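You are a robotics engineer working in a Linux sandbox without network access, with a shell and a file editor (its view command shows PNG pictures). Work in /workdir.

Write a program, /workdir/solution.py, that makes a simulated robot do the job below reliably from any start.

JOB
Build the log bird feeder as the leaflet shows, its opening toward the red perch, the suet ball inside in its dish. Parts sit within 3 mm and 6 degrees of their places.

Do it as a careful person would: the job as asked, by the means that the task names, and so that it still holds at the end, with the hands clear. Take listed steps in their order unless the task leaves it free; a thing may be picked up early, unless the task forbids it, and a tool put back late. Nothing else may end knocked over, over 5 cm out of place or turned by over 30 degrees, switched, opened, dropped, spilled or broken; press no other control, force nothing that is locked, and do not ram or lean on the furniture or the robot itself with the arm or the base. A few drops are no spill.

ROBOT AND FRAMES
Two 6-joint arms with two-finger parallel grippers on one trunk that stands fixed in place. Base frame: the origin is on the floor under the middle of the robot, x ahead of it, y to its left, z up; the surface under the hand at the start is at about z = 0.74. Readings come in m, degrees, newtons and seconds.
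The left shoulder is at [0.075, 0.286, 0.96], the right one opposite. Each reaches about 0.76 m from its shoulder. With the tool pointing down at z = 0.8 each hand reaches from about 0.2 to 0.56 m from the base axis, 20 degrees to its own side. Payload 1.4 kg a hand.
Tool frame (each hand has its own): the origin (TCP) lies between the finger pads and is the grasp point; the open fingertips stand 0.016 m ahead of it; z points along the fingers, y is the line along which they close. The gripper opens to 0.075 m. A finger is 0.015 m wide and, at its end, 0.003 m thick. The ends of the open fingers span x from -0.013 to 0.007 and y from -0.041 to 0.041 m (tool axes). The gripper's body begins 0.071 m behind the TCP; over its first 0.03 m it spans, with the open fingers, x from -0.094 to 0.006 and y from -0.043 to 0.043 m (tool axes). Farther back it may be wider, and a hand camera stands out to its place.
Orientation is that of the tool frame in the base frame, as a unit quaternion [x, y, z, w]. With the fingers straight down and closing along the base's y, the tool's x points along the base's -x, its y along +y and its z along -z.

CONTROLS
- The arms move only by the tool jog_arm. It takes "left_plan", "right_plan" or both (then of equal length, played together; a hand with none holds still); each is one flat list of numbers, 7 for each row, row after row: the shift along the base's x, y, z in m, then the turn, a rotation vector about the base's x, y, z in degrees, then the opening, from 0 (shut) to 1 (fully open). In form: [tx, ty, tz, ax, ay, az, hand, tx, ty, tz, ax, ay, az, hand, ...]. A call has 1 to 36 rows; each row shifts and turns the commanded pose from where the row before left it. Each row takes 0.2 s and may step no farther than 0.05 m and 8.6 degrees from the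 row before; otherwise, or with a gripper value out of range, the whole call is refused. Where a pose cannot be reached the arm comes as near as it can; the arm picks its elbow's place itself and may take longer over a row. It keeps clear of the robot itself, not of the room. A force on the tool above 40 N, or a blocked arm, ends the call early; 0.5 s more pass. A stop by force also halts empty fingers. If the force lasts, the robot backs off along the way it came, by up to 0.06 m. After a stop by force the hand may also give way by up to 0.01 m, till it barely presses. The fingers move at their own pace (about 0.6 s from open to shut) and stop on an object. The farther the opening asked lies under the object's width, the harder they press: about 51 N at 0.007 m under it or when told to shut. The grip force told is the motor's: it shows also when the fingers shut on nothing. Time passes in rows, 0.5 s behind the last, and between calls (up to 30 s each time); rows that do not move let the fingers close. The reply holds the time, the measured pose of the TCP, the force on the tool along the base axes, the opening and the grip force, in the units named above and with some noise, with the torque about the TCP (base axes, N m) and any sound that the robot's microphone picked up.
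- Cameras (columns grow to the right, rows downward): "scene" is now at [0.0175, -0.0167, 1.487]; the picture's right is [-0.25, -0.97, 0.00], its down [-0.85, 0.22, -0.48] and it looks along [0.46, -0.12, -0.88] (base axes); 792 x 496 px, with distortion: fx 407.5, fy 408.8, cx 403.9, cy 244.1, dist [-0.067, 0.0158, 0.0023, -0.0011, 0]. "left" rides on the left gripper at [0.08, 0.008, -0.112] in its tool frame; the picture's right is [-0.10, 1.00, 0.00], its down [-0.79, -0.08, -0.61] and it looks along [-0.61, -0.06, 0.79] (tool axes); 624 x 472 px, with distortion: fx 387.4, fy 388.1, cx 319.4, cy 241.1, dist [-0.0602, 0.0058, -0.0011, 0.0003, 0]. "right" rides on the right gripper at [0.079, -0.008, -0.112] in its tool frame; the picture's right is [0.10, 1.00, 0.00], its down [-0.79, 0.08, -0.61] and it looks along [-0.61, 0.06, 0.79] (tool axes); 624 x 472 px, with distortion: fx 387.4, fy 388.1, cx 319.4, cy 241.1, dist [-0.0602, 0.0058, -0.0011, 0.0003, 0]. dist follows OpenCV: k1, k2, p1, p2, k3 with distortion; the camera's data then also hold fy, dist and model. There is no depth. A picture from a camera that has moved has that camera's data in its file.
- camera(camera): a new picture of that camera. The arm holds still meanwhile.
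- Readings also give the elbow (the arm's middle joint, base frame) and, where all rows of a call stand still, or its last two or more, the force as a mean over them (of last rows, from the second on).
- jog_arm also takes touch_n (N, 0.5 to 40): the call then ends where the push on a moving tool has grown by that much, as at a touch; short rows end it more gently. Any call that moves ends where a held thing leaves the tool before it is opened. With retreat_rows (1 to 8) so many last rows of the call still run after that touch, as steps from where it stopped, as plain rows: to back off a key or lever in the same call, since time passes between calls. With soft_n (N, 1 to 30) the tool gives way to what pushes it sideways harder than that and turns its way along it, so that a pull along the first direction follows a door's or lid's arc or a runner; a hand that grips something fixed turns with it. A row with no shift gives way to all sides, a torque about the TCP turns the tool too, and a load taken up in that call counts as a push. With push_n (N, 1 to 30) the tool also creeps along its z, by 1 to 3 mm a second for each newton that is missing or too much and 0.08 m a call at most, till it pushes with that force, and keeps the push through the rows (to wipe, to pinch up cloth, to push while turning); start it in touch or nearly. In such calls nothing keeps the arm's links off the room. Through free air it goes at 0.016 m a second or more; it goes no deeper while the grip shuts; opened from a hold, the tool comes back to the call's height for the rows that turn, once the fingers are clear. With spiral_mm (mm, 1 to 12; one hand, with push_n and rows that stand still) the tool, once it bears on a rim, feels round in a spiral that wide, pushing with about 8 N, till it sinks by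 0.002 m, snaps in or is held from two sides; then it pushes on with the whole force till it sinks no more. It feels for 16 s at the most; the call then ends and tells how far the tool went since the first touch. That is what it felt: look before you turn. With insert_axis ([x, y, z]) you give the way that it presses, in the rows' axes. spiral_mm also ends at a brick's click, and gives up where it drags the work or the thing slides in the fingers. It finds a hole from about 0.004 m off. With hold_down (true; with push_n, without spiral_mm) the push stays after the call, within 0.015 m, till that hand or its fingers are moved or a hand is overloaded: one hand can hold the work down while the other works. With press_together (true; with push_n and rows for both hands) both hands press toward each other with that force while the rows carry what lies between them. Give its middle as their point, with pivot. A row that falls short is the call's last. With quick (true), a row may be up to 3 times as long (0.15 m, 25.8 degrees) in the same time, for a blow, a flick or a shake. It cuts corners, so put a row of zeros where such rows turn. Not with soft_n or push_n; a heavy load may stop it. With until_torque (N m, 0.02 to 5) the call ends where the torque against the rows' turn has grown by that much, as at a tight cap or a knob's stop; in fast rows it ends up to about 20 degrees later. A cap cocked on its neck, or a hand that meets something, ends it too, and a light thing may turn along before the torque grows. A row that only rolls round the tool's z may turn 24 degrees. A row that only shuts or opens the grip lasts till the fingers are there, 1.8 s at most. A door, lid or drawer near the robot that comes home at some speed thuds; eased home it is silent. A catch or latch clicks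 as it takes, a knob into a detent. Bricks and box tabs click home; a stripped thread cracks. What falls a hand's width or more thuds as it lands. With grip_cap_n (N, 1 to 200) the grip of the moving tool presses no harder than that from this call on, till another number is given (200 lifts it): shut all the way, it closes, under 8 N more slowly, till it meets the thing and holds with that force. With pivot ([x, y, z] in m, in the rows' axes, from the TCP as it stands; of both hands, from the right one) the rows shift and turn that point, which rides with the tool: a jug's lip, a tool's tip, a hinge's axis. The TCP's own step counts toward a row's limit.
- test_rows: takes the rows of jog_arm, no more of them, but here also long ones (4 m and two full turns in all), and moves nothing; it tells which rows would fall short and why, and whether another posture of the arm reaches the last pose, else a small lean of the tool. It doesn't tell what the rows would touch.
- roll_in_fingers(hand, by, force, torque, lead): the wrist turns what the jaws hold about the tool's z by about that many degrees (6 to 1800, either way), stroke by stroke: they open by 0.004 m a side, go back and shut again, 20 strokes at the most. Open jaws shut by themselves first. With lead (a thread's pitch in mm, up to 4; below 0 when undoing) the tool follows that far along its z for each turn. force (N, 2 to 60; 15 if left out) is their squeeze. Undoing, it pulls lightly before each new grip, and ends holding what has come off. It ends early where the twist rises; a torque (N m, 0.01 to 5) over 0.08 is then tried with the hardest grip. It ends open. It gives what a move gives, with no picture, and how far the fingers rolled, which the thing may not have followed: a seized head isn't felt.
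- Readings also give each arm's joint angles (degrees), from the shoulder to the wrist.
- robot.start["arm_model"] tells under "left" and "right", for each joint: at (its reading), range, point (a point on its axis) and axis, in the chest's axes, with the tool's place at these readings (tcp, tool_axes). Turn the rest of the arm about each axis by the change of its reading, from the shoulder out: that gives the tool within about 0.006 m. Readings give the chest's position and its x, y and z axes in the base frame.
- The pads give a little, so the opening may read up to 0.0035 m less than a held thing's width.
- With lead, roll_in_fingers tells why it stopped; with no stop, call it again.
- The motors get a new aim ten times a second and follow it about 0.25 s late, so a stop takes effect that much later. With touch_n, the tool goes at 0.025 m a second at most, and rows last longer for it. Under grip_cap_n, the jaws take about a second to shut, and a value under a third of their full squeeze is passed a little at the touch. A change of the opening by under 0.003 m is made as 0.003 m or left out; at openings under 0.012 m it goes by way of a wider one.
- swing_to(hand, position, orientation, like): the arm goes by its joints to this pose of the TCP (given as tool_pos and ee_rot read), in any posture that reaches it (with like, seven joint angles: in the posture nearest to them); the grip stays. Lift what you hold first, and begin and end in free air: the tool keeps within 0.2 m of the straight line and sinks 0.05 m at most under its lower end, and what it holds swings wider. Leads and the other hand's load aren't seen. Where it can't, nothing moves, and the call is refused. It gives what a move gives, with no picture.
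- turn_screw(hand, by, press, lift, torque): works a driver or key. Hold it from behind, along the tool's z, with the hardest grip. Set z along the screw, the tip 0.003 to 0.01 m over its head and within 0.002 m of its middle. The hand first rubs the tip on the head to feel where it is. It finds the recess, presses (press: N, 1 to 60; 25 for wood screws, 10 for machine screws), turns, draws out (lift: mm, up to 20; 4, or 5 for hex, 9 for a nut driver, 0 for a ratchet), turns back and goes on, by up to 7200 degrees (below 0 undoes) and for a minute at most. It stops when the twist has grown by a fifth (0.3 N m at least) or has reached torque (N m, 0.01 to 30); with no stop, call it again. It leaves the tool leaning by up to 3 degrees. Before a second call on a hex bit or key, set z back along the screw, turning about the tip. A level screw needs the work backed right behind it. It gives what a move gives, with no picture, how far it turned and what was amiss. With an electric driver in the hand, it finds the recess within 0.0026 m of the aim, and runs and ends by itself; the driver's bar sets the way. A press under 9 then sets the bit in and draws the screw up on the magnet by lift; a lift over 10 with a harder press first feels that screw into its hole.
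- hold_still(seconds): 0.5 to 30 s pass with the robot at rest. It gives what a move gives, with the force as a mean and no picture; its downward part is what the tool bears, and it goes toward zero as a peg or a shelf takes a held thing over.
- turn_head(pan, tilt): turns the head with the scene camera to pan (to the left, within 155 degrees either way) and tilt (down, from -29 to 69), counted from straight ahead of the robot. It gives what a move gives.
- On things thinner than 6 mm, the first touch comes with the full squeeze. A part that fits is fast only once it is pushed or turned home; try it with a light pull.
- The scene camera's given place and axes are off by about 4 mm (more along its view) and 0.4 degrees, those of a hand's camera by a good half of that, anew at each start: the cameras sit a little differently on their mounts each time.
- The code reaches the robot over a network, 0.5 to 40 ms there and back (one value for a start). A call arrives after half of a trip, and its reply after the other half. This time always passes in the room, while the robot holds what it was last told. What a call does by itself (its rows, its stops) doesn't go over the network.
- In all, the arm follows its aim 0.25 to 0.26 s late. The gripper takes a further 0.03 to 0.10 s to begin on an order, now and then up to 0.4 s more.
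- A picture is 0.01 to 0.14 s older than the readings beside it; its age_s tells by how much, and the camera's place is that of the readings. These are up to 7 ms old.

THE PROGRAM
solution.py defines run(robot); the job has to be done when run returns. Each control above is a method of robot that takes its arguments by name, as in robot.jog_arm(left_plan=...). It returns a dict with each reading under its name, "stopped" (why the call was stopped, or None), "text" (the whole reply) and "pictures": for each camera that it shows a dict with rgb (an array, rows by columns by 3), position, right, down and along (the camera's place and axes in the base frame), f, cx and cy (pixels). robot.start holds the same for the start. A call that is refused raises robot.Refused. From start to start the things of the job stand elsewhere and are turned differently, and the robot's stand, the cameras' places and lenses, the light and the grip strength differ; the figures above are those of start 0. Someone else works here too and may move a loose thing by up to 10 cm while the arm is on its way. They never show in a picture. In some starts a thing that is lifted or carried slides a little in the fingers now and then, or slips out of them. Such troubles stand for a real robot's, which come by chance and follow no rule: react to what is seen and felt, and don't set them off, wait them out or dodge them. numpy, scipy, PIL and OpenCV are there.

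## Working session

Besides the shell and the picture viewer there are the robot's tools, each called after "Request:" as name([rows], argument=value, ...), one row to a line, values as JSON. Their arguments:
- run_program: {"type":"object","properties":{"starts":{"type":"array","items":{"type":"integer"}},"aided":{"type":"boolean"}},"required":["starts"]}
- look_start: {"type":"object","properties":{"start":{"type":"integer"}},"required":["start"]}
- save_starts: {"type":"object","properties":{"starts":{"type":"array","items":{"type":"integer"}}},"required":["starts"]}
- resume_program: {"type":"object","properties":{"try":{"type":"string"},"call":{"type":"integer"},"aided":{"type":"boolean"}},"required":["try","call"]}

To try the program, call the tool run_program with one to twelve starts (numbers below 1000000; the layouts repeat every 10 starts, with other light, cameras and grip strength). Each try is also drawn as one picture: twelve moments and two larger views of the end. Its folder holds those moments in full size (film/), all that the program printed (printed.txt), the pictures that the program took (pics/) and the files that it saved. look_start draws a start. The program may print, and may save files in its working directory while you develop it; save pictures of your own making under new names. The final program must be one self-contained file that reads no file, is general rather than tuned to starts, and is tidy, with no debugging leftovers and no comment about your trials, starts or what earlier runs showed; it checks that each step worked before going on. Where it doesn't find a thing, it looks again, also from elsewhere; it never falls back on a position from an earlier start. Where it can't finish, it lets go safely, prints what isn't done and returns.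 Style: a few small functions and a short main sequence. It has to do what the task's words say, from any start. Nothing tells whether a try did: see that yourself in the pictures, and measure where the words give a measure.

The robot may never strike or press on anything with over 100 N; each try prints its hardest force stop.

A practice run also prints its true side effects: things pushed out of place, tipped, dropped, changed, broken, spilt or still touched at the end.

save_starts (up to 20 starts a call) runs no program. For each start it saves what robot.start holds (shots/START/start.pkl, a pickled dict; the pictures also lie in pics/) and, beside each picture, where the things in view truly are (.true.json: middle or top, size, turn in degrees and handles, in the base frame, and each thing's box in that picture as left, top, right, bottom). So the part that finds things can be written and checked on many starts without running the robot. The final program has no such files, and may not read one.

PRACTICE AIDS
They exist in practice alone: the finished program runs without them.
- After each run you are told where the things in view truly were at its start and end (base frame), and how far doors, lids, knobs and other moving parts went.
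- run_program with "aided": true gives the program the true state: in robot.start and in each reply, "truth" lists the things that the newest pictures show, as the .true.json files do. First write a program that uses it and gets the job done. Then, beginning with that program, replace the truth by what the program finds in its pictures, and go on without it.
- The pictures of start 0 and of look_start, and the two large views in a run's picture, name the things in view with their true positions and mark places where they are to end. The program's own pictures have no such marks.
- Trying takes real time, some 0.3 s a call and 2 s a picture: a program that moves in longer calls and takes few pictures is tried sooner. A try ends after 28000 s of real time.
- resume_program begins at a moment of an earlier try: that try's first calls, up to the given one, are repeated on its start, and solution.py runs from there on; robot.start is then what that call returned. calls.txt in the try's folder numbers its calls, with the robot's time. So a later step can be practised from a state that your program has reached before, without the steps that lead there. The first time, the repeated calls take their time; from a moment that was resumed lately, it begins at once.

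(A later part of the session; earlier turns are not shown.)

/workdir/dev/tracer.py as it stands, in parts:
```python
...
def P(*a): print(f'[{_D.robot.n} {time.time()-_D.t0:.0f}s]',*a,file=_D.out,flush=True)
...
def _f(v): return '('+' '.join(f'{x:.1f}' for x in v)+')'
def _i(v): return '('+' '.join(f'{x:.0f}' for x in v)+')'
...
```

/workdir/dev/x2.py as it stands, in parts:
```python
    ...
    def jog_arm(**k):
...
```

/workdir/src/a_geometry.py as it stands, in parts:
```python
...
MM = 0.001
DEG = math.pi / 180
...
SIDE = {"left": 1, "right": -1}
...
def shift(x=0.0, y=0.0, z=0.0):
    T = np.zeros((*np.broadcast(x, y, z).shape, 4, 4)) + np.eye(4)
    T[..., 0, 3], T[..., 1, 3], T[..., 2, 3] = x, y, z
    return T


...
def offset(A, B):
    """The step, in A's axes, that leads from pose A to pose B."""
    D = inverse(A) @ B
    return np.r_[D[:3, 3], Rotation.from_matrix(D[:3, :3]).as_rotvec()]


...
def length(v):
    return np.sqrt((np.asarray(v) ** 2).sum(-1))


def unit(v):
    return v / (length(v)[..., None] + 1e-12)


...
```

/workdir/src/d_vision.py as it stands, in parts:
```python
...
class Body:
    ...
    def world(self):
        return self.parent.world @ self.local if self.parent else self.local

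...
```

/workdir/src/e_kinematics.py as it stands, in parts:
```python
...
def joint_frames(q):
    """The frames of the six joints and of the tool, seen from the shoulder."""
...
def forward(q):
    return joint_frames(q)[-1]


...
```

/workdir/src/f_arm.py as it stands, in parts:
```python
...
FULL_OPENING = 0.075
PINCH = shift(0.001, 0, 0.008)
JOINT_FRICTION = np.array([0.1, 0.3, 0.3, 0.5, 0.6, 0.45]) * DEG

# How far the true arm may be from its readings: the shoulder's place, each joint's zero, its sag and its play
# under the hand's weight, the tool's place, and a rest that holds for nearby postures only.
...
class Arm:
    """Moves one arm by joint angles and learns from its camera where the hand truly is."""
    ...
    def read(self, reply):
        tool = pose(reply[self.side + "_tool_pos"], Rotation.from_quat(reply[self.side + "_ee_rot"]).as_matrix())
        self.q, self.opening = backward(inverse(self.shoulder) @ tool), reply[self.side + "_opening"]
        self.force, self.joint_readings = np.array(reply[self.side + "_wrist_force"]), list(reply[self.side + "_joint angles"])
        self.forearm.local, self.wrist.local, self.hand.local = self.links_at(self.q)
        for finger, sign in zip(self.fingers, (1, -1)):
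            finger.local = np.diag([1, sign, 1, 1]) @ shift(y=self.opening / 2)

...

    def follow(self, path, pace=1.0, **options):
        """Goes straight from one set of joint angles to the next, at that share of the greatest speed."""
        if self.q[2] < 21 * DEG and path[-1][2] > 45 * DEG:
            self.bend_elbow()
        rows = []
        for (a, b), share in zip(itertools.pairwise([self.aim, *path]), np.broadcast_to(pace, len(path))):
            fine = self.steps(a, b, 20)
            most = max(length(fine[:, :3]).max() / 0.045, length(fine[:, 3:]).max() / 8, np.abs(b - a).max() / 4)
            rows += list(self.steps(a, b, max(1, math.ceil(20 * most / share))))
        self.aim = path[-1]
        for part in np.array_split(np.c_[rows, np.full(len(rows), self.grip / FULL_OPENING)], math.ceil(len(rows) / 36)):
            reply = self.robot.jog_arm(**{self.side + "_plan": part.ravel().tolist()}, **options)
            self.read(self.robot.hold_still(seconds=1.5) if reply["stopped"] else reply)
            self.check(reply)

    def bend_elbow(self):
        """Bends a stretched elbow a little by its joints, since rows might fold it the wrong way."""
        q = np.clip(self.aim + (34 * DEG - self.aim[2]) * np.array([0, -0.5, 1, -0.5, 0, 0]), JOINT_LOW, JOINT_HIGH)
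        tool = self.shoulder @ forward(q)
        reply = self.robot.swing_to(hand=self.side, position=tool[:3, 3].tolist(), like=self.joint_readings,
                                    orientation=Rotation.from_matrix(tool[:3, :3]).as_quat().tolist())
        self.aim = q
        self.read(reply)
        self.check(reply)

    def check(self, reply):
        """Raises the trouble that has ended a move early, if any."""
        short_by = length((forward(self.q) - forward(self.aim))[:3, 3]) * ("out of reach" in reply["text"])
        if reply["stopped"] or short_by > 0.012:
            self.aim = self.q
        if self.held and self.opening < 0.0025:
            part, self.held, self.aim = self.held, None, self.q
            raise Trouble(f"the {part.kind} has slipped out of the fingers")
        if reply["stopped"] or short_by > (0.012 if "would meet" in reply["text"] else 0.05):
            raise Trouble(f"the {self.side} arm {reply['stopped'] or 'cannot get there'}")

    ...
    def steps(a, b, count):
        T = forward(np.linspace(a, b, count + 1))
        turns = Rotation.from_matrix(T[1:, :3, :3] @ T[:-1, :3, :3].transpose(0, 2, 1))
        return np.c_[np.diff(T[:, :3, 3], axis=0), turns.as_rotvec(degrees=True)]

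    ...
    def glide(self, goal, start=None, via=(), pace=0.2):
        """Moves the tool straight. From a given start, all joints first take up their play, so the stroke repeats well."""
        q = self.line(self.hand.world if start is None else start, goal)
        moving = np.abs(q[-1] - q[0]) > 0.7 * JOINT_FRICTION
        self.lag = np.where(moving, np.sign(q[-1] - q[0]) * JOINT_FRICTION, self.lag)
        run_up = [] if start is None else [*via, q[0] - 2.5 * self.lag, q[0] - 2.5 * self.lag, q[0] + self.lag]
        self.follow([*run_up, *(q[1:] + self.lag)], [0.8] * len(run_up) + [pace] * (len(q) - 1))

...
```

```bash
cd /workdir; sed -n 375,750p src/h_work.py
```

```text
    """How far points at one pose lie from those at another: the most across a way, and the most along it."""
    apart = apply(T, points) - apply(wanted, points)
    return length(apart - np.outer(apart @ way, way)).max(), (apart @ way).max()


def confirm(bench, part, expected_at):
    """Checks that a part still lies as planned; with nothing else in view, the hand's error also shows as its shift."""
    if bench.mistaken(part):
        raise Trouble(f"what was taken for a {part.kind} is none")
    bare = bench.outlines[0].view.bareness(part) > 0.2 and part.kind != "dish" and not part.inspected
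    shifted = length(part.middle - expected_at) > (0.012 if bench.support(bench.around(part))[1] > 10 else 0.025)
    if bare or shifted or not bench.seen(part, 0.12 if part.inspected else 0.28):
        bench.forget(part)
        raise Trouble(f"the {part.kind} is not where it was")


def hover(bench, arm, part, goal, way, tolerance, helpers=(), first_gap=0.0):
    """Travels to where goal() says, from the given way, and corrects by sight until the hand is there."""
    was_at = part.middle
    for attempt in range(5):
        if arm.held and arm.shortfall(goal()) > 0.01:
            raise Trouble(f"the {part.kind} cannot be brought to its place as it is held")
        gap = first_gap * (attempt == 0)
        start = pose(way * (gap + 0.015)) @ goal()
        far = length(offset(start, arm.hand.world) * [1, 1, 1, 0.2, 0.2, 0.2]) > 0.04
        arm.glide(pose(way * gap) @ goal(), start, bench.route(arm, arm.angles_for(start))[:-1] if far else ())
        arm.settle()
        bench.look(arm, *helpers, at=part)
        if not part.parent:
            confirm(bench, part, was_at)
        points = apply(arm.held_pose(), arm.held.shape.corners * 0.7) if arm.held else PAD
        across = stray(points, arm.hand.world, goal(), way)[0]
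        if across < tolerance and not gap:
            break
    if across > tolerance + 0.006:
        raise Trouble(f"the {arm.side} hand does not come to its place")


def close_on(arm, part, hold, approach):
    miss = offset(part.world @ approach, arm.hand.world) * [1, 0, 1, 0, 1, 0]
    for force in (7, 200):
        arm.set_grip(0, grip_cap_n=min(force, GRIP_FORCE.get(part.kind, force)))
    if arm.opening < hold.width * 0.6:
        arm.set_grip(hold.width + 0.02)
        raise Trouble(f"the fingers missed the {part.kind}")
    arm.held, arm.good_hold = part, np.allclose(hold.tools, approach, atol=0.15)
    part.local, part.parent, part.prior = inverse(hold.tools @ nudge(miss) @ PINCH), arm.pinch, None
    arm.pinch.local, arm.pinch.prior = PINCH, (PINCH, GRIPPED_SPREAD + wobble(part))


def measure_hold(bench, arm, *helpers):
    bench.look(arm, *helpers, at=arm.held)
    arm.pinch.prior = arm.pinch.local, HELD_SPREAD + wobble(arm.held)


def roomy_opening(bench, arm):
    """How wide the fingers can open around the held part, so that they leave without brushing it."""
    openings = np.minimum(arm.opening + np.linspace(RELEASE_GAP, 0.03, 8), FULL_OPENING)
    clear = bench.ground([arm.held]).depths(apply(arm.hand.world, hand_points(openings)))[1] < 0
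    return max(openings[clear], default=openings[0])


def let_go(arm, opening, way, distance=0.045, onto=None):
    part, arm.held = arm.held, None
    if part.parent is arm.pinch:
        part.attach(onto)
        part.prior = part.local, spread(1, 1)
    arm.set_grip(opening)
    arm.glide(pose(way * distance) @ arm.hand.world, pace=0.3)


def pick_up(bench, arm, part, pick):
    arm.grip = pick.opening
    hover(bench, arm, part, lambda: shift(z=0.045) @ part.world @ pick.approach, UP, 0.005)
    for _ in range(3):
        start = shift(z=0.04) @ part.world @ pick.approach
        arm.glide(part.world @ pick.approach, start, [arm.angles_for(start)])
        if arm.force[2] < 6:
            arm.settle()
        bench.look(arm)
        across, above = stray(PAD, arm.hand.world, part.world @ pick.approach, UP)
        if across < 0.003 and above < 0.0045:
            break
    for _ in range(3):
        if arm.force[2] > 9:
            arm.glide(shift(z=0.002) @ arm.hand.world)
    close_on(arm, part, pick, pick.approach)
    arm.glide(shift(z=0.045) @ arm.hand.world, pace=0.3)
    measure_hold(bench, arm)


def draw_near(bench, arm, part):
    """Hooks the shut fingertips behind a part that is too far to grasp, and slides it toward the shoulder."""
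    spots = apply(part.world, part.shape.spots)
    spot = min(spots[spots[:, 2] > part.middle[2]], key=arm.distance)
    homeward = arm.homeward(spot)
    tip = np.r_[(0.93 * spot + 0.07 * part.middle - 0.023 * homeward)[:2], TABLE_Z + 0.009]
    tool = pose(tip) @ turn("z", arm.bearing(tip)) @ turn("y", -56) @ DOWN @ shift(-0.008, 0, -0.016)
    swept = np.vstack([apply(tool, hand_points(0)), spots]) + 0.04 * homeward + 0.01 * UP
    if arm.distance(spot) < 0.5 or np.isinf(bench.ground(bench.loose(*FACES)).crowding(swept)):
        raise Trouble(f"the {part.kind} cannot be grasped where it lies")
    arm.grip, hook = 0, inverse(part.world) @ tool
    hover(bench, arm, part, lambda: shift(z=0.05) @ part.world @ hook, UP, 0.005, first_gap=0.05)
    for step in (0 * UP, 0.005 * homeward - 0.01 * UP, 0.1 * homeward - 0.01 * UP, 0.1 * homeward + 0.06 * UP):
        arm.glide(pose(step) @ part.world @ hook)
    bench.things.remove(part)


def set_down(bench, arm, spot):
    def hand_at(height):
        tool = spot @ inverse(arm.held_pose())
        return shift(z=height + max(0, TABLE_Z + 0.004 - apply(tool, PALM_POINTS)[:, 2].min())) @ tool

    part = arm.held
    hover(bench, arm, part, lambda: hand_at(0.015), UP, 0.008)
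    arm.glide(hand_at(0))
    let_go(arm, roomy_opening(bench, arm), UP)
    part.local = spot


def check_ridge(bench):
    """The ridge tips easily under a part that misses its seat."""
    from_aside, parts = bench.outlines[-1], list(bench.seated.values())
    for ridge in [part for part in parts if part.kind == "ridge"]:
        if from_aside.support([ridge])[0] < min(0.45, 0.9 * from_aside.support(parts)[0]):
            bench.forget(ridge)
            raise Trouble("the ridge may have tipped")


def set_in(bench, arm, target, step):
    """Lowers the held part into its seat, and lets go once it is seen to have engaged."""
    def seat():
        drift, play = bench.drift(step), JOINT_PLAY.get(part.kind, 0.8) * MM
        return bench.base.world @ pose(drift - np.clip(drift, -play, play)) @ planned

    def hand_at(height, change=(0, 0)):
        lead = way * height + OUTWARD_GIVE * arm.homeward(target[:3, 3])
        return pose(lead) @ seat() @ shift(*change) @ inverse(arm.held_pose())

    def sinks_to(height, change):
        arm.glide(hand_at(height, change), pace=0.12)
        bench.look(arm, helper, at=part)
        across, above = stray(part.shape.corners * 0.6, part.world, seat(), way)
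        return across < 0.008 and above < height + step.depth / (4 if part.kind == "ridge" else 3)

    part, helper, way = arm.held, bench.other(arm), (bench.base.world @ step.seat)[:3, 2]
    planned, on_pegs = inverse(bench.base.world) @ target, part.kind in ("roof", "turret")
    arm.follow(bench.route(arm, arm.angles_for(hand_at(step.depth + 0.03))), 0.8)
    bench.watch(helper, apply(target, part.shape.middle), -55 * SIDE[helper.side], 0.38)
    bench.look(arm, helper, at=part)
    if bench.support(bench.house)[0] < 0.2:
        raise Trouble("the base is not where it was")
    for change in AIM_CHANGES:
        hover(bench, arm, part, lambda: hand_at(step.depth + 0.002, change), way, 0.0015, [helper], 0.005 * on_pegs)
        if all(sinks_to(height, change) for height in [step.depth * 0.4] * on_pegs + [0]):
            way_out = way if from_above(arm.hand.world, target) else -arm.hand.world[:3, 2]
            return let_go(arm, roomy_opening(bench, arm), way_out, onto=bench.base)
        arm.glide(pose(way * (step.depth + 0.01)) @ arm.hand.world)
        check_ridge(bench)
    arm.good_hold = False
    raise Trouble(f"the {part.kind} does not go into its seat")


def check_seat(bench, arm, part, step):
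    """Looks whether a part that was let go sits in its seat, and whether the house has stayed as it was."""
    if not bench.shows_seated(part, step, arm, (None, 50, 0)):
        check_ridge(bench)
        raise Trouble(f"the {part.kind} does not sit right")
    bench.seated[step.number] = part
    if bench.stacked:
        bench.measure_house(arm, bench.other(arm))


def batten_hold(bench, roof):
    """The arm and the hold with which a seated roof is best taken by its batten."""
    holds = holds_of("roof")
    holds = cheapest(holds, np.where(holds.width > 0.01, holds.cost + 2 * holds.tools[:, 2, 2], np.inf), 400)
    costs = [holds.cost + effort(arm, roof.world @ holds.tools, BATTEN_OPENING, bench.ground([roof])) for arm in bench.arms]
    side, index = np.unravel_index(np.argmin(costs), np.shape(costs))
    return bench.arms[side], one_of(holds, index)


def draw_upright(bench, arm):
    """Moves the roof that is held on its pegs in small steps, until the walls stand over their places."""
    start = goal = arm.hand.world
    sides = np.sign(bench.lean())
    for _ in range(16):
        bench.gauge(arm, bench.other(arm))
        leaning = bench.lean() * sides > 0.0008
        if not leaning.any() or length(arm.force) > 20:
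            break
        goal = pose(-0.001 * sides * leaning) @ shift(z=(start - arm.hand.world)[2, 3] / 3) @ goal
        arm.glide(goal)
    arm.follow([arm.q])


def straighten(bench):
    """Takes the last roof by its batten to undo the play that has added up in the joints."""
    roof = bench.seated[LAST_ROOF.number]
    arm, hold = batten_hold(bench, roof)
    helper, way, arm.grip = bench.other(arm), roof.world[:3, 2], BATTEN_OPENING
    arm.follow(bench.route(arm, arm.angles_for(pose(way * 0.05) @ roof.world @ hold.tools)), 0.8)
    bench.watch_house(helper)
    hover(bench, arm, roof, lambda: pose(way * 0.02) @ roof.world @ hold.tools, way, 0.0015, [helper], 0.01)
    arm.glide(roof.world @ hold.tools)
    arm.settle()
    close_on(arm, roof, hold, hold.tools)
    del bench.seated[LAST_ROOF.number]
    draw_upright(bench, arm)
    let_go(arm, BATTEN_OPENING, way, onto=bench.base)
    check_seat(bench, arm, roof, LAST_ROOF)
    bench.survey()


def hand_over(bench, giver, meeting, hold):
    part, taker = giver.held, bench.other(giver)
    giver.follow(bench.route(giver, giver.angles_for(meeting @ inverse(giver.held_pose()))), 0.8)
    taker.grip, way = min(hold.width + 0.025, FULL_OPENING), -(part.world @ hold.tools)[:3, 2]
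    hover(bench, taker, part, lambda: part.world @ hold.tools @ shift(z=-0.04), way, 0.0025, [giver], 0.025)
    taker.glide(part.world @ hold.tools)
    bench.look(taker, giver)
    close_on(taker, part, hold, hold.tools)
    let_go(giver, giver.opening + RELEASE_GAP, -giver.hand.world[:3, 2], 0.06)
    measure_hold(bench, taker, giver)
    bench.park(giver)


def recover(bench):
    """After trouble: draws the hands back and looks over the table."""
    for arm in sorted(bench.arms, key=lambda arm: bool(arm.held)):
        if length(arm.aim - arm.rest) < 0.1:
            continue
        arm.unlucky.append(arm.q)
        if not arm.held:
            arm.set_grip(max(arm.grip, arm.opening + RELEASE_GAP * (arm.grip == 0)))
        arm.glide(shift(z=0.03) @ arm.hand.world if arm.held else arm.hand.world @ shift(z=-0.04))
    bench.survey()


# ---------------------------------------------------------------- the job

MOST_TRIES, MOST_STRAIGHTENINGS = 16, 4


def easiest(bench, parts, ground):
    """Of some parts the one that is easiest to pick up: the cost, the part and each arm's picks."""
    for skews in (3, 60):
        options = [(part, [(arm, picks_of(part, arm, ground, skews)) for arm in bench.arms]) for part in parts]
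        best = min(((min(picks.cost.min(initial=99) for _, picks in each), part, each) for part, each in options), key=itemgetter(0))
        if best[0] < EASY:
            break
    return best


def neighbours(bench, thing, distance):
    return [part for part in bench.loose(*FACES) if 0 < length((part.world - thing.world)[:2, 3]) < distance]


def walled_in_later(bench):
    """A part behind the base that the finished walls would make hard to reach."""
    house = [Body(step.seat, step.kind, bench.base) for step in STEPS]
    for part in neighbours(bench, bench.base, 0.28):
        due = max(i for i, step in enumerate(STEPS) if step.kind == part.kind)
        if part.world[0, 3] > bench.base.world[0, 3] + 0.04:
            later = easiest(bench, [part], bench.ground(also=house[:due]))[0]
            if later > EASY + 1 and later > easiest(bench, [part], bench.ground())[0] * 1.2 + 2:
                return part


def in_the_way(bench, part, cost):
    """A neighbour that is better moved before the part is picked up."""
    for thing in neighbours(bench, part, 0.17) if cost > 2 * EASY else ():
        if easiest(bench, [part], bench.ground([thing]))[0] + easiest(bench, [thing], bench.ground())[0] + EASY < cost:
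            return thing


def propped_up(bench):
    """The highest of the parts that have fallen onto other things."""
    return max((part for part in bench.loose(*FACES) if not lies_flat(part)), key=lambda part: part.middle[2], default=None)


def journey(bench, part, to_seat=True):
    seat = bench.base.world @ bench.due.seat if to_seat and part.kind == bench.due.kind else None
    return Journey(part.kind, seat, bench.arms, bench.ground([part]))


def fetch(bench):
    """Picks up the part that is due, or one that has to be moved before it."""
    part = propped_up(bench) or walled_in_later(bench)
    if not part:
        if not bench.loose(bench.due.kind):
            raise Trouble(f"the {bench.due.kind} is not to be seen")
        cost, part, _ = easiest(bench, bench.loose(bench.due.kind), bench.ground())
        part = in_the_way(bench, part, cost) or part
    leg = journey(bench, part).next_leg(easiest(bench, [part], bench.ground())[2])
    arm = bench.nearer_arm(part.middle)
    if not leg.action or (part.kind == "roof" and arm.distance(part.middle) > 0.6 and leg.hold.cost > EASY):
        draw_near(bench, arm, part)
    else:
        pick_up(bench, leg.arm, part, leg.hold)


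def carry_on(bench):
    """Takes the held part one leg further: to its seat if it is due, else to a handier place."""
    arm, step = bench.holder, bench.due
    part, hold = arm.held, Holds(inverse(arm.held_pose())[None], np.array([arm.opening]), np.zeros(1))
    plan = journey(bench, part, arm.good_hold)
    leg = plan.next_leg([(arm, hold)])
    if leg.action == "seat":
        set_in(bench, arm, leg.target, step)
        check_seat(bench, arm, part, step)
    elif leg.action == "hand":
        hand_over(bench, arm, leg.target, leg.taker_hold)
    else:
        set_down(bench, arm, leg.target if leg.action else plan.last_resort(arm))


def advance(bench):
    if not bench.holder:
        fetch(bench)
    if bench.holder:
        carry_on(bench)
    if not bench.holder:
        bench.survey()


def went_well(action, bench):
    try:
        action(bench)
        return True
    except (Trouble, bench.robot.Refused, ValueError, LookupError, cv2.error) as trouble:
        print(f"Trouble: {trouble}")
        return False


def carry_out(action, bench):
    """Does something or recovers from its trouble; tells whether the work can go on."""
    return any(went_well(attempt, bench) for attempt in (action, recover, recover, recover))


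def actions(bench):
    """What is to be done next, until all is done or has been tried often enough."""
    tries = Counter()
    yield Bench.survey
    while True:
        if bench.crooked and tries[straighten] < MOST_STRAIGHTENINGS:
            tries[straighten] += 1
            yield straighten
        elif bench.due and tries[bench.due.number] < MOST_TRIES:
            tries[bench.due.number] += 1
            yield advance
        else:
            return


def empty_hands(bench):
    for _ in range(3):
        if bench.holder:
            bench.holder.good_hold = False
            carry_out(advance, bench)


def report(bench):
    if bench.due:
        print("Not done:", ", ".join(step.kind for step in STEPS if step.number not in bench.seated))
    elif length(bench.lean()) > 0.0025:
        print("Not done: the house leans, so its top may sit over 3 mm from its place")


def run(robot):
    bench = Bench(robot)
    for action in actions(bench):
        if not carry_out(action, bench):
            break
    empty_hands(bench)
    report(bench)
```

```bash
cd /workdir; grep -n "def way_to" -B2 -A42 src/g_plan.py; cat src/e_kinematics.py; grep -l "blocked" runs/*/out.txt runs/*/printed.txt 2>/dev/null; grep -c "cannot get there" runs/03*/printed.txt | grep -v ":0"
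```

```text
153-
154-
155:def way_to(arm, goal, ground):
156-    """A short chain of postures that takes the arm, and what it holds, over everything to the goal."""
157-    points = hand_points(max(arm.grip, arm.opening))[::2]
158-    if arm.held:
159-        points = np.vstack([points, apply(arm.held_pose(), arm.held.shape.spots[:60])])
160-
161-    def raised(q):
162-        high = np.r_[q[0], np.array([5, 88, 55, 0]) * DEG, q[5]]
163-        return np.array([q + share * (high - q) - [0, lift * DEG, 0, 0, 0, 0] for share, lift in (
164-            (0, 0), (0.15, 0), (0.3, 0), (0.6, 0), (1, 0), (0, 4), (0, 9), (0, 18), (0.25, 9), (0.5, 14))])
165-
166-    def cost(a, b):
167-        _, wrist, tool = arm.links_at(np.linspace(a, b, 16 + int(np.abs(b - a).max() * 10)))
168-        tight, _, near = ground.depths(np.concatenate([apply(tool, points), apply(wrist, SHAPES["wrist"].corners)], -2))
169-        span = length((b - a) * [1, 1, 0.7, 0.5, 0.4, 0.3])
170-        return span * (1 + (3000 * np.maximum(tight, 0) + 200 * np.maximum(near + 0.015, 0)).mean(0))
171-
172-    ups, downs = raised(arm.aim), raised(goal)
173-    total = cost(arm.aim, ups)[:, None] + cost(ups[:, None], downs) + cost(downs, goal)
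174-    i, j = np.unravel_index(total.argmin(), total.shape)
175-    return [ups[i]] * bool(i) + [downs[j]] * bool(j) + [goal]
176-
177-
178-# ---------------------------------------------------------------- planning a part's journey
179-
180-Picks = namedtuple("Picks", "tools width cost approach opening")
181-Leg = namedtuple("Leg", "cost action arm hold target taker_hold", defaults=[None] * 5)
182-RELEASE_GAP, RELEASE_HEIGHT = 0.009, 0.002
183-EASY = 4
184-
185-
186-def picks_of(part, arm, ground, skews=4):
187-    """The holds that an arm can take on a lying part, also with the fingers askew where it is far away."""
188-    holds, dice = holds_of(part.kind), np.random.default_rng(0)
189-    placed = part.world @ holds.tools
190-    index = np.repeat(np.flatnonzero((placed[:, 2, 2] < -0.35) & (np.abs(placed[:, 2, 1]) < 0.85)), skews + 2)
191-    lean, twist = dice.uniform(-1, 1, (2, len(index))) * [[35], [50]] * (np.arange(len(index)) % (skews + 2) > 1)
192-    lean, twist = lean * dice.random(len(index)) ** 2, twist * dice.random(len(index)) ** 0.5 * (part.kind != "dish")
193-    pinches = placed[index] @ PINCH
194-    level = unit(np.cross(pinches[:, :3, 1], [0, 0, 1])) * lean[:, None] * DEG
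195-    pinches[:, :3, :3] = turn("z", twist)[:, :3, :3] @ Rotation.from_rotvec(level).as_matrix() @ pinches[:, :3, :3]
196-    gap = dice.uniform(8, 26, len(index)) + np.hypot(lean, twist) * dice.uniform(0.3, 1, len(index))
197-    opening, tools = np.minimum(holds.width[index] + gap * MM, FULL_OPENING), pinches @ inverse(PINCH)
# ---------------------------------------------------------------- kinematics (joint angles in radians, in batches)

UPPER_ARM, FOREARM, ELBOW_BEND = 0.264, math.hypot(0.245, 0.06), math.atan2(0.06, 0.245)
WRIST_LINK, WRIST_TO_TCP = 0.074, np.array([0.044, 0, 0.1663])
JOINT_LOW = np.array([-120, -60, 18, -86, -86, -116]) * DEG
JOINT_HIGH = np.array([120, 114, 160, 86, 86, 116]) * DEG
LINKS = [(shift(), 2), (shift(0.02), 1), (shift(z=UPPER_ARM) @ turn("y", -90), 1),
         (shift(0.245, 0, 0.06) @ turn("y", -90), 1), (shift(z=-WRIST_LINK), 0), (shift(), 2)]


def joint_frames(q):
    """The frames of the six joints and of the tool, seen from the shoulder."""
    T, frames = np.eye(4), []
    for (link, axis), angle in zip(LINKS, np.moveaxis(np.asarray(q), -1, 0)):
        i, j = (axis + 1) % 3, (axis + 2) % 3
        R = np.tile(np.eye(4), (*np.shape(angle), 1, 1))
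        R[..., i, i] = R[..., j, j] = np.cos(angle)
        R[..., j, i], R[..., i, j] = np.sin(angle), -np.sin(angle)
        T = T @ link @ R
        frames.append(T)
    return frames + [T @ DOWN @ pose(WRIST_TO_TCP)]


def forward(q):
    return joint_frames(q)[-1]


def backward(T, least_bend=5 * DEG):
    """Joint angles for tool poses seen from the shoulder; the arm comes out stretched where they are out of reach."""
    x, y, z = np.moveaxis(T[..., :3, 3] - T[..., :3, :3] @ WRIST_TO_TCP, -1, 0)
    swing = np.arctan2(y, x)
    c, s = np.cos(swing)[..., None], np.sin(swing)[..., None]
    M = T[..., :3, :3] @ DOWN[:3, :3]
    ahead, aside = c * M[..., 0, :] + s * M[..., 1, :], c * M[..., 1, :] - s * M[..., 0, :]
    pitch = np.arctan2(ahead[..., 2], M[..., 2, 2])
    out, up = np.hypot(x, y) - 0.02 + WRIST_LINK * np.sin(pitch), z + WRIST_LINK * np.cos(pitch)
    cosine = (out ** 2 + up ** 2 - UPPER_ARM ** 2 - FOREARM ** 2) / (2 * UPPER_ARM * FOREARM)
    bend = np.arccos(np.clip(cosine, -1, math.cos(least_bend)))
    lift = np.arctan2(out, up) - np.arctan2(FOREARM * np.sin(bend), UPPER_ARM + FOREARM * cosine)
    return np.stack([swing, lift, bend + ELBOW_BEND, pitch + math.pi - lift - bend - ELBOW_BEND,
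                     np.arcsin(np.clip(-aside[..., 2], -1, 1)), np.arctan2(aside[..., 0], aside[..., 1])], -1)


def jacobian(q):
    """The tool's step, in its own axes, for each joint's turn."""
    *frames, tool = joint_frames(q)
    axes = np.array([F[:3, axis] for F, (_, axis) in zip(frames, LINKS)])
    levers = np.array([tool[:3, 3] - F[:3, 3] for F in frames])
    return np.c_[np.cross(axes, levers) @ tool[:3, :3], axes @ tool[:3, :3]].T


def weight_levers(q):
    """The lever (m) that the hand's weight has about each joint."""
    *frames, tool = joint_frames(q)
    middle = tool[..., :3, :] @ [-0.035, 0, -0.1, 1]
    return np.stack([np.cross(middle - F[..., :3, 3], F[..., :3, axis])[..., 2]
                     for F, (_, axis) in zip(frames, LINKS)], -1)
runs/019_start23/out.txt
runs/028_start5019/out.txt
runs/019_start23/printed.txt
runs/028_start5019/printed.txt
runs/039_start11002/printed.txt
runs/033_start7012/printed.txt:2
runs/034_start8000/printed.txt:1
runs/039_start11000/printed.txt:1
runs/039_start11002/printed.txt:1
```

```bash
cd /workdir; for r in 039_start11002 039_start11000 034_start8000 033_start7012 028_start5019 019_start23; do echo "== $r"; cat runs/$r/printed.txt | cut -c1-160 | tail -12; done; grep -n -B6 -A14 "blocked" runs/028_start5019/out.txt | cut -c1-220 | head -70
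```

```text
== 039_start11002
Trouble: the long is not where it was
Trouble: the gable has slipped out of the fingers
Trouble: the fingers missed the gable
Trouble: the left hand does not come to its place
Trouble: the left hand does not come to its place
Trouble: the left arm stopped in row 20 (left hand): the arm was blocked; the commanded pose is now the measured one
Trouble: the left arm cannot get there
Trouble: the left arm stopped in row 11 (left hand): the arm was blocked; the commanded pose is now the measured one
Trouble: the ridge may have tipped
== 039_start11000
Trouble: the right arm cannot get there
== 034_start8000
Trouble: the right arm cannot get there
Trouble: the right hand does not come to its place
Trouble: the turret has slipped out of the fingers
== 033_start7012
Trouble: the right arm cannot get there
Trouble: the roof is not where it was
Trouble: the ridge may have tipped
Trouble: the right arm cannot get there
== 028_start5019
Trouble: the dish has slipped out of the fingers
Trouble: the cross is not where it was
Trouble: the long has slipped out of the fingers
Trouble: the right arm stopped in row 24 (right hand): the arm was blocked; the commanded pose is now the measured one
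== 019_start23
Trouble: the right arm dev drop
Trouble: the roof is not where it was
Trouble: the roof is not where it was
Trouble: the right arm stopped in row 6 (right hand): the arm was blocked (hand on something outside); the commanded pose is now the measured one
Trouble: the right arm stopped in row 8 (right hand): the force on the tool passed its limit at 49 N (the readings are from after the stop); the commanded pose 
Trouble: the right arm stopped in row 8 (right hand): the force on the tool passed its limit at 50 N (the readings are from after the stop); the commanded pose 
Trouble: the right arm stopped in row 8 (right hand): the force on the tool passed its limit at 49 N (the readings are from after the stop); the commanded pose 
Trouble: the right arm stopped in row 8 (right hand): the force on the tool passed its limit at 50 N (the readings are from after the stop); the commanded pose 
Trouble: the right arm stopped in row 8 (right hand): the force on the tool passed its limit at 50 N (the readings are from after the stop); the commanded pose 
Trouble: the right arm stopped in row 8 (right hand): the force on the tool passed its limit at 52 N (the readings are from after the stop); the commanded pose 
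Trouble: the right arm dev drop
Not done: roof, roof, turret
349-[646 2095s]   look r sup.50 d(-1.8 0.3 -1.2 0.2 -0.3 -0.2) part.69/114 err(-45.1 0.3 -30.3 0.7 -0.7 -1.0) F(-2 0 1) 0.7
350-[648 2098s]   look r sup.41 d(-0.5 0.5 -0.9 -0.1 0.2 -0.5) part.43/144 err(1.1 2.2 -2.2 -0.2 0.4 0.1) F(-2 2 2) 0.3
351-[650 2101s]   look r sup.44 d(-0.6 -1.4 -0.7 0.4 0.1 -0.0) part.47/146 err(-0.7 -0.5 -1.9 0.5 0.0 -0.3) F(-1 -0 2) 0.4
352-[652 2103s]   shut 11.1 58.3 F(-3 2 2)
353-[654 2107s]   look r sup.29 d(0.2 -1.0 0.7 0.1 0.1 0.2) part.31/135 pinch(-1.6 0.2 -2.7 -0.7 1.5 0.2) err(1.1 -0.1 0.8 0.7 -1.5 -0.2) F(2 -0 -3) 1.0
354-[654 2107s] SEAT roof right (443 -184 892) tilt60 lean-27 q(1 8 131 7 54 85)
355:[655 2114s]   ROBOT jog_arm {'stopped': 'stopped in row 24 (right hand): the arm was blocked; the commanded pose is now the measured one', 'stops so far': 1, 'stopped in row 24 (right hand)': 'the arm was blocked; th
356-[656 2115s]   ROBOT hold_still {'stops so far': 1}
357:[656] !! Trouble: the right arm stopped in row 24 (right hand): the arm was blocked; the commanded pose is now the measured one
358-[657 2117s]   ROBOT jog_arm {'stops so far': 1}
359-[658 2122s]   ROBOT jog_arm {'stops so far': 1}
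360-[659 2124s]   seats 0:0.00/0 1:0.10/1 2:0.64/5 3:0.42/8 4:0.32/5 5:0.56/4 6:0.53/6 7:0.76/5 8:0.45/7 9:0.00/0 10:0.65/26 11:0.67/18 12:0.57/19 13:0.72/45 14:0.45/35
361-[659 2124s] survey True 19 gone [] new []
362-[659 2124s] === STEP 15 roof
363-[659 2124s] SEAT roof right (441 -183 892) tilt60 lean-27 q(2 7 133 4 54 82)
364-[660 2131s]   ROBOT jog_arm {'stops so far': 1}
365-[661 2135s]   ROBOT jog_arm {'stops so far': 1}
366-[663 2143s]   look rl sup.36/.59 d(-0.5 -2.9 5.9 0.5 -0.1 0.8) d(0.3 2.2 -1.1 0.3 0.1 0.7) part.30/135,.51/150 pinch(-2.1 0.2 -1.5 -0.5 1.3 0.4) err(-0.8 -1.6 35.8 -2.2 -1.1 -1.6) F(-3 0 -0) 3.5
367-[664 2148s]   ROBOT jog_arm {'stops so far': 1}
368-[666 2152s]   look rl sup.41/.59 d(1.0 -0.1 -1.2 0.0 0.3 0.5) d(0.2 0.3 0.3 0.1 -0.1 0.1) part.32/135,.52/148 pinch(-2.0 0.2 -1.7 -0.4 1.2 0.3) err(2.7 -5.1 16.5 -1.7 -0.7 -0.4) F(0 -1 2) 2.2
369-[667 2156s]   ROBOT jog_arm {'stops so far': 1}
370-[669 2160s]   look rl sup.41/.60 d(0.0 0.2 -0.2 0.1 0.2 0.1) d(0.0 0.3 0.0 0.0 -0.0 0.0) part.33/135,.55/148 pinch(-2.1 0.2 -1.6 -0.4 1.2 0.4) err(0.6 -1.7 13.3 -0.2 -0.1 -0.1) F(-1 -1 2) 2.5
371-[670 2164s]   ROBOT jog_arm {'stops so far': 1}
```

```bash
cd /workdir; head -c 1500 runs/039_start11002/calls.txt; wc -l runs/039_start11002/calls.txt; ls dev; cat dev/build.py
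```

```text
1 3.0 s jog_arm
2 5.7 s jog_arm
3 5.8 s camera
4 17.4 s jog_arm
5 17.4 s camera
6 20.6 s jog_arm
7 20.7 s camera
8 23.0 s jog_arm
9 23.0 s camera
10 24.1 s jog_arm
11 24.2 s camera
12 27.4 s jog_arm
13 27.4 s camera
14 30.9 s jog_arm
15 30.9 s camera
16 35.1 s jog_arm
17 38.8 s jog_arm
18 38.8 s camera
19 41.8 s jog_arm
20 41.8 s camera
21 44.0 s jog_arm
22 44.1 s camera
23 45.1 s jog_arm
24 45.1 s camera
25 47.8 s jog_arm
26 47.8 s camera
27 51.0 s jog_arm
28 51.0 s camera
29 55.1 s jog_arm
30 59.9 s jog_arm
31 64.1 s jog_arm
32 64.1 s camera
33 66.7 s jog_arm
34 66.7 s camera
35 69.9 s jog_arm
36 69.9 s camera
37 72.7 s jog_arm
38 74.0 s jog_arm
39 76.2 s jog_arm
40 76.2 s camera
41 82.6 s jog_arm
42 82.6 s camera
43 85.0 s jog_arm
44 85.1 s camera
45 87.0 s jog_arm
46 88.0 s jog_arm
47 89.9 s jog_arm
48 93.9 s jog_arm
49 93.9 s camera
50 99.4 s jog_arm
51 103.9 s jog_arm
52 104.0 s camera
53 107.4 s jog_arm
54 107.4 s camera
55 109.8 s jog_arm
56 110.6 s jog_arm
57 112.5 s jog_arm
58 112.6 s camera
59 117.8 s jog_arm
60 122.0 s jog_arm
61 122.0 s camera
62 122.1 s camera
63 125.3 s jog_arm
64 125.3 s camera
65 125.4 s camera
66 127.9 s jog_arm
67 128.0 s camera
68 128.0 s camera
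69 130.6 s jog_arm
70 132.5 s jog_arm
71 132.5 s camera
72 132.6 s camera
73 138.4 s jog_arm
74 144.8 s jog_arm
75 144.8 s camera
76 150.1 s jog_arm
77 154.5 s jog_arm
78 154.5 s camera
79 157.9 s jog_arm
80 157.9 s camera
81 160.7 s jog_arm
82 161.4 s jog_arm
83 163.6 s jog_arm
84 163.6 s camera
8913 runs/039_start11002/calls.txt
__pycache__
a_.py
armerr.py
armerr2.py
armerr3.py
aud.py
b_.py
bias.py
bm.py
build.py
calib_shapes.py
col1.py
det.py
dims.pkl
dims.py
drift.py
drifty.py
e.py
ed.py
ends.pkl
ends.py
exp.py
fin.py
fing.pkl
fing.py
geo.py
gg.py
ha.py
hd.py
heads.pkl
hov.py
hs.pkl
hs.py
kin.py
layouts.pkl
lf.py
lg.sh
lib.py
loc.py
mkend.py
mont.py
ocr.py
ov.py
pf.py
plan.py
pm.py
rd.py
reach.py
rec.py
rect.py
replay.py
resume.json
rf.py
scenes.pkl
seg.sh
seq.py
sg.sh
show.py
smoke.py
st.py
t.py
t2.py
t3.py
tb.py
tr.py
tracer.py
vo.py
x1.py
x2.py
x3.py
x4.py
x5.py
x6.py
x7.py
import glob,sys
src='\n\n'.join(open(f).read().rstrip('\n')+'\n' for f in sorted(glob.glob('/workdir/src/*.py')))
if 'final' not in sys.argv:
    src+='\n\n'+open('/workdir/dev/tracer.py').read()
    for f in sys.argv[1:]: src+='\n'+open(f).read()
open('/workdir/solution.py','w').write(src); compile(src,'s','exec'); print(src.count('\n'),'lines')
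```

```bash
cd /workdir/dev; export OMP_NUM_THREADS=1; python - <<'E'
s=open('/workdir/src/f_arm.py').read()
a=s.index('    def follow(self, path'); b=s.index('    def check(self, reply)')
s=s[:a]+'''    def follow(self, path, pace=1.0, **options):
        """Goes straight from one set of joint angles to the next, at that share of the greatest speed."""
        rows, stretched = [], self.q[2] < 21 * DEG and path[-1][2] > 45 * DEG
        for goal, share in zip(path, np.broadcast_to(pace, len(path))):
            if stretched and goal[2] > BENT_ELBOW:
                self.play(rows)
                self.bend_elbow(goal)
                rows, stretched = [], False
            fine = self.steps(self.aim, goal, 20)
            most = max(length(fine[:, :3]).max() / 0.045, length(fine[:, 3:]).max() / 8, np.abs(goal - self.aim).max() / 4)
            rows += list(self.steps(self.aim, goal, max(1, math.ceil(20 * most / share))))
            self.aim = goal
        self.play(rows, **options)

    def play(self, rows, **options):
        rows = [[*row, self.grip / FULL_OPENING] for row in rows]
        for part in np.array_split(rows, math.ceil(len(rows) / 36)) if rows else ():
            reply = self.robot.jog_arm(**{self.side + "_plan": part.ravel().tolist()}, **options)
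            self.read(self.robot.hold_still(seconds=1.5) if reply["stopped"] else reply)
            self.check(reply)

    def bend_elbow(self, goal):
        """Goes the first bit toward a goal by the joints, since rows might fold a stretched elbow the wrong way."""
        q = self.aim + (goal - self.aim) * np.interp(BENT_ELBOW, (self.aim[2], goal[2]), (0, 1))
        tool = self.shoulder @ forward(q)
        reply = self.robot.swing_to(hand=self.side, position=tool[:3, 3].tolist(), like=self.joint_readings,
                                    orientation=Rotation.from_matrix(tool[:3, :3]).as_quat().tolist())
        self.aim = q
        self.read(reply)
        self.check(reply)

'''+s[b:]
s=s.replace('''JOINT_FRICTION = np.array([0.1, 0.3, 0.3, 0.5, 0.6, 0.45]) * DEG
''','''JOINT_FRICTION = np.array([0.1, 0.3, 0.3, 0.5, 0.6, 0.45]) * DEG
BENT_ELBOW = 34 * DEG
''')
open('/workdir/src/f_arm.py','w').write(s)
E
grep -n "itertools" ../src/*.py; diff ../bak/src039/f_arm.py ../src/f_arm.py; for f in ../src/*.py; do cmp $f ../bak/src039/$(basename $f); done
cat > x7.py <<'E'
"""practice only: leaves a stretched or folded posture in free air"""
def dev_run(robot):
    dice=np.random.default_rng(2); guard=Arm.bend_elbow
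    def told(self,goal):
        was=self.q; e=self.joint_readings[3]; t0=robot.last['clock']; guard(self,goal)
        P('   swing from',e,_f(offset(forward(was),forward(self.q))*_U),'miss',_f((self.q-self.aim)/DEG),round(robot.last['clock']-t0,1))
    Arm.bend_elbow=told
    for side in SIDE:
        arm=Arm(robot,side)
        for k in range(24):
            far=np.array([dice.uniform(-15,15),52,19,dice.uniform(30,75),dice.uniform(-30,30),dice.uniform(-80,80)])*DEG; over=dice.uniform(.5,4)*MM
            home=np.array([SIDE[side]*dice.uniform(0,70),-5,100,45,0,0])*DEG
            try:
                arm.follow([far],.8)
                if k%2:
                    T=arm.shoulder@forward(far+[0,0,4*DEG,0,0,0]); like=list(arm.joint_readings); like[3]=2; like[1]+=8
                    arm.read(robot.swing_to(hand=side,position=T[:3,3].tolist(),orientation=Rotation.from_matrix(T[:3,:3]).as_quat().tolist(),like=like)); arm.aim=far+[0,0,4*DEG,0,0,0]
                else:
                    out=unit(joint_frames(far)[3][:3,3]-joint_frames(far)[1][:3,3])*over
                    arm.read(robot.jog_arm(**{side+'_plan':[*out,0,0,0,1]}))
                e0=arm.joint_readings[3]; kind=k//2%3
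                if kind==0: arm.follow([far-[0,9*DEG,0,0,0,0],home],.8)
                if kind==1: arm.follow([home])
                if kind==2:
                    goal=arm.hand.world@shift(z=-0.045); arm.glide(goal,pace=.3); P('   glide miss',_f(offset(goal,arm.hand.world)*_U),arm.joint_readings[3]); arm.follow([home])
                res='ok'
            except (Trouble,robot.Refused) as t: res=str(t)[:120]
            P(side,kind,e0,'->',arm.joint_readings[3],_i(arm.force),res)
            T=arm.shoulder@forward(home)
            arm.read(robot.swing_to(hand=side,position=T[:3,3].tolist(),orientation=Rotation.from_matrix(T[:3,:3]).as_quat().tolist(),like=arm.joint_readings)); arm.aim=home
E
python build.py x7.py
```

```text
../src/a_geometry.py:8:import itertools
../src/b_shapes.py:85:    return list(itertools.product(xs, ys, zs))
8a9
> BENT_ELBOW = 34 * DEG
47c48
<         self.force = np.array(reply[self.side + "_wrist_force"])
---
>         self.force, self.joint_readings = np.array(reply[self.side + "_wrist_force"]), list(reply[self.side + "_joint angles"])
136,142c137,151
<         rows = []
<         for (a, b), share in zip(itertools.pairwise([self.aim, *path]), np.broadcast_to(pace, len(path))):
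<             fine = self.steps(a, b, 20)
<             most = max(length(fine[:, :3]).max() / 0.045, length(fine[:, 3:]).max() / 8, np.abs(b - a).max() / 4)
<             rows += list(self.steps(a, b, max(1, math.ceil(20 * most / share))))
<         self.aim = path[-1]
<         for part in np.array_split(np.c_[rows, np.full(len(rows), self.grip / FULL_OPENING)], math.ceil(len(rows) / 36)):
---
>         rows, stretched = [], self.q[2] < 21 * DEG and path[-1][2] > 45 * DEG
>         for goal, share in zip(path, np.broadcast_to(pace, len(path))):
>             if stretched and goal[2] > BENT_ELBOW:
>                 self.play(rows)
>                 self.bend_elbow(goal)
>                 rows, stretched = [], False
>             fine = self.steps(self.aim, goal, 20)
>             most = max(length(fine[:, :3]).max() / 0.045, length(fine[:, 3:]).max() / 8, np.abs(goal - self.aim).max() / 4)
>             rows += list(self.steps(self.aim, goal, max(1, math.ceil(20 * most / share))))
>             self.aim = goal
>         self.play(rows, **options)
> 
>     def play(self, rows, **options):
>         rows = [[*row, self.grip / FULL_OPENING] for row in rows]
>         for part in np.array_split(rows, math.ceil(len(rows) / 36)) if rows else ():
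145a155,164
> 
>     def bend_elbow(self, goal):
>         """Goes the first bit toward a goal by the joints, since rows might fold a stretched elbow the wrong way."""
>         q = self.aim + (goal - self.aim) * np.interp(BENT_ELBOW, (self.aim[2], goal[2]), (0, 1))
>         tool = self.shoulder @ forward(q)
>         reply = self.robot.swing_to(hand=self.side, position=tool[:3, 3].tolist(), like=self.joint_readings,
>                                     orientation=Rotation.from_matrix(tool[:3, :3]).as_quat().tolist())
>         self.aim = q
>         self.read(reply)
>         self.check(reply)
../src/f_arm.py ../bak/src039/f_arm.py differ: byte 427, line 9
2252 lines
```

```bash
cd /workdir/dev; sed -i 's/rows, stretched = \[\], self.q\[2\] < 21 \* DEG and/rows, stretched = [], self.joint_readings[3] < 21 and/' ../src/f_arm.py; grep -n "stretched =" ../src/f_arm.py; grep -n "follow\|itertools" tracer.py; python build.py x7.py
```

```text
137:        rows, stretched = [], self.joint_readings[3] < 21 and path[-1][2] > 45 * DEG
142:                rows, stretched = [], False
2252 lines
```

Request:
run_program(starts=[0], aided=true)

```text
start 0: the program ran to its end; ended at 466 s after 242 calls; force stops 0; side effects: none; picture: runs/041_start0/film.png
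truly, at the start (base frame, m): pale cross log middle [0.647, -0.247, 0.756], turned -61.0 degrees; pale cross log middle [0.335, -0.08, 0.756], turned 2.0 degrees; pale cross log middle [0.389, 0.029, 0.756], turned -17.0 degrees; pale cross log middle [0.503, 0.221, 0.756], turned 2.0 degrees; long log middle [0.504, -0.393, 0.756], turned 11.0 degrees; long log middle [0.246, -0.298, 0.756], turned -100.0 degrees; long log middle [0.384, -0.454, 0.756], turned -6.0 degrees; corner stub middle [0.496, -0.58, 0.756], turned 37.0 degrees; corner stub middle [0.41, -0.555, 0.756], turned 118.0 degrees; pale gable middle [0.571, 0.071, 0.764], turned -81.0 degrees; pale gable middle [0.675, 0.045, 0.764], turned -91.0 degrees; dark ridge beam middle [0.525, -0.502, 0.762], turned 0.0 degrees; shingle roof panel middle [0.352, 0.196, 0.75], turned -78.0 degrees; shingle roof panel middle [0.554, -0.671, 0.75], turned -178.0 degrees; red bell turret middle [0.724, -0.537, 0.773], turned 122.0 degrees; green feed dish middle [0.65, -0.097, 0.75], turned -168.0 degrees
truly, at the end (base frame, m): pale cross log middle [0.647, -0.247, 0.756], turned -61.0 degrees; pale cross log middle [0.335, -0.08, 0.756], turned 2.0 degrees; pale cross log middle [0.389, 0.029, 0.756], turned -17.0 degrees; pale cross log middle [0.503, 0.221, 0.756], turned 2.0 degrees; long log middle [0.504, -0.393, 0.756], turned 11.0 degrees; long log middle [0.246, -0.298, 0.756], turned -100.0 degrees; long log middle [0.384, -0.454, 0.756], turned -6.0 degrees; corner stub middle [0.496, -0.58, 0.756], turned 37.0 degrees; corner stub middle [0.41, -0.555, 0.756], turned 118.0 degrees; pale gable middle [0.571, 0.071, 0.764], turned -81.0 degrees; pale gable middle [0.675, 0.045, 0.764],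 turned -91.0 degrees; dark ridge beam middle [0.525, -0.502, 0.762], turned 0.0 degrees; shingle roof panel middle [0.352, 0.196, 0.75], turned -78.0 degrees; shingle roof panel middle [0.554, -0.671, 0.75], turned -178.0 degrees; red bell turret middle [0.724, -0.537, 0.773], turned 122.0 degrees; green feed dish middle [0.65, -0.097, 0.75], turned -168.0 degrees
```

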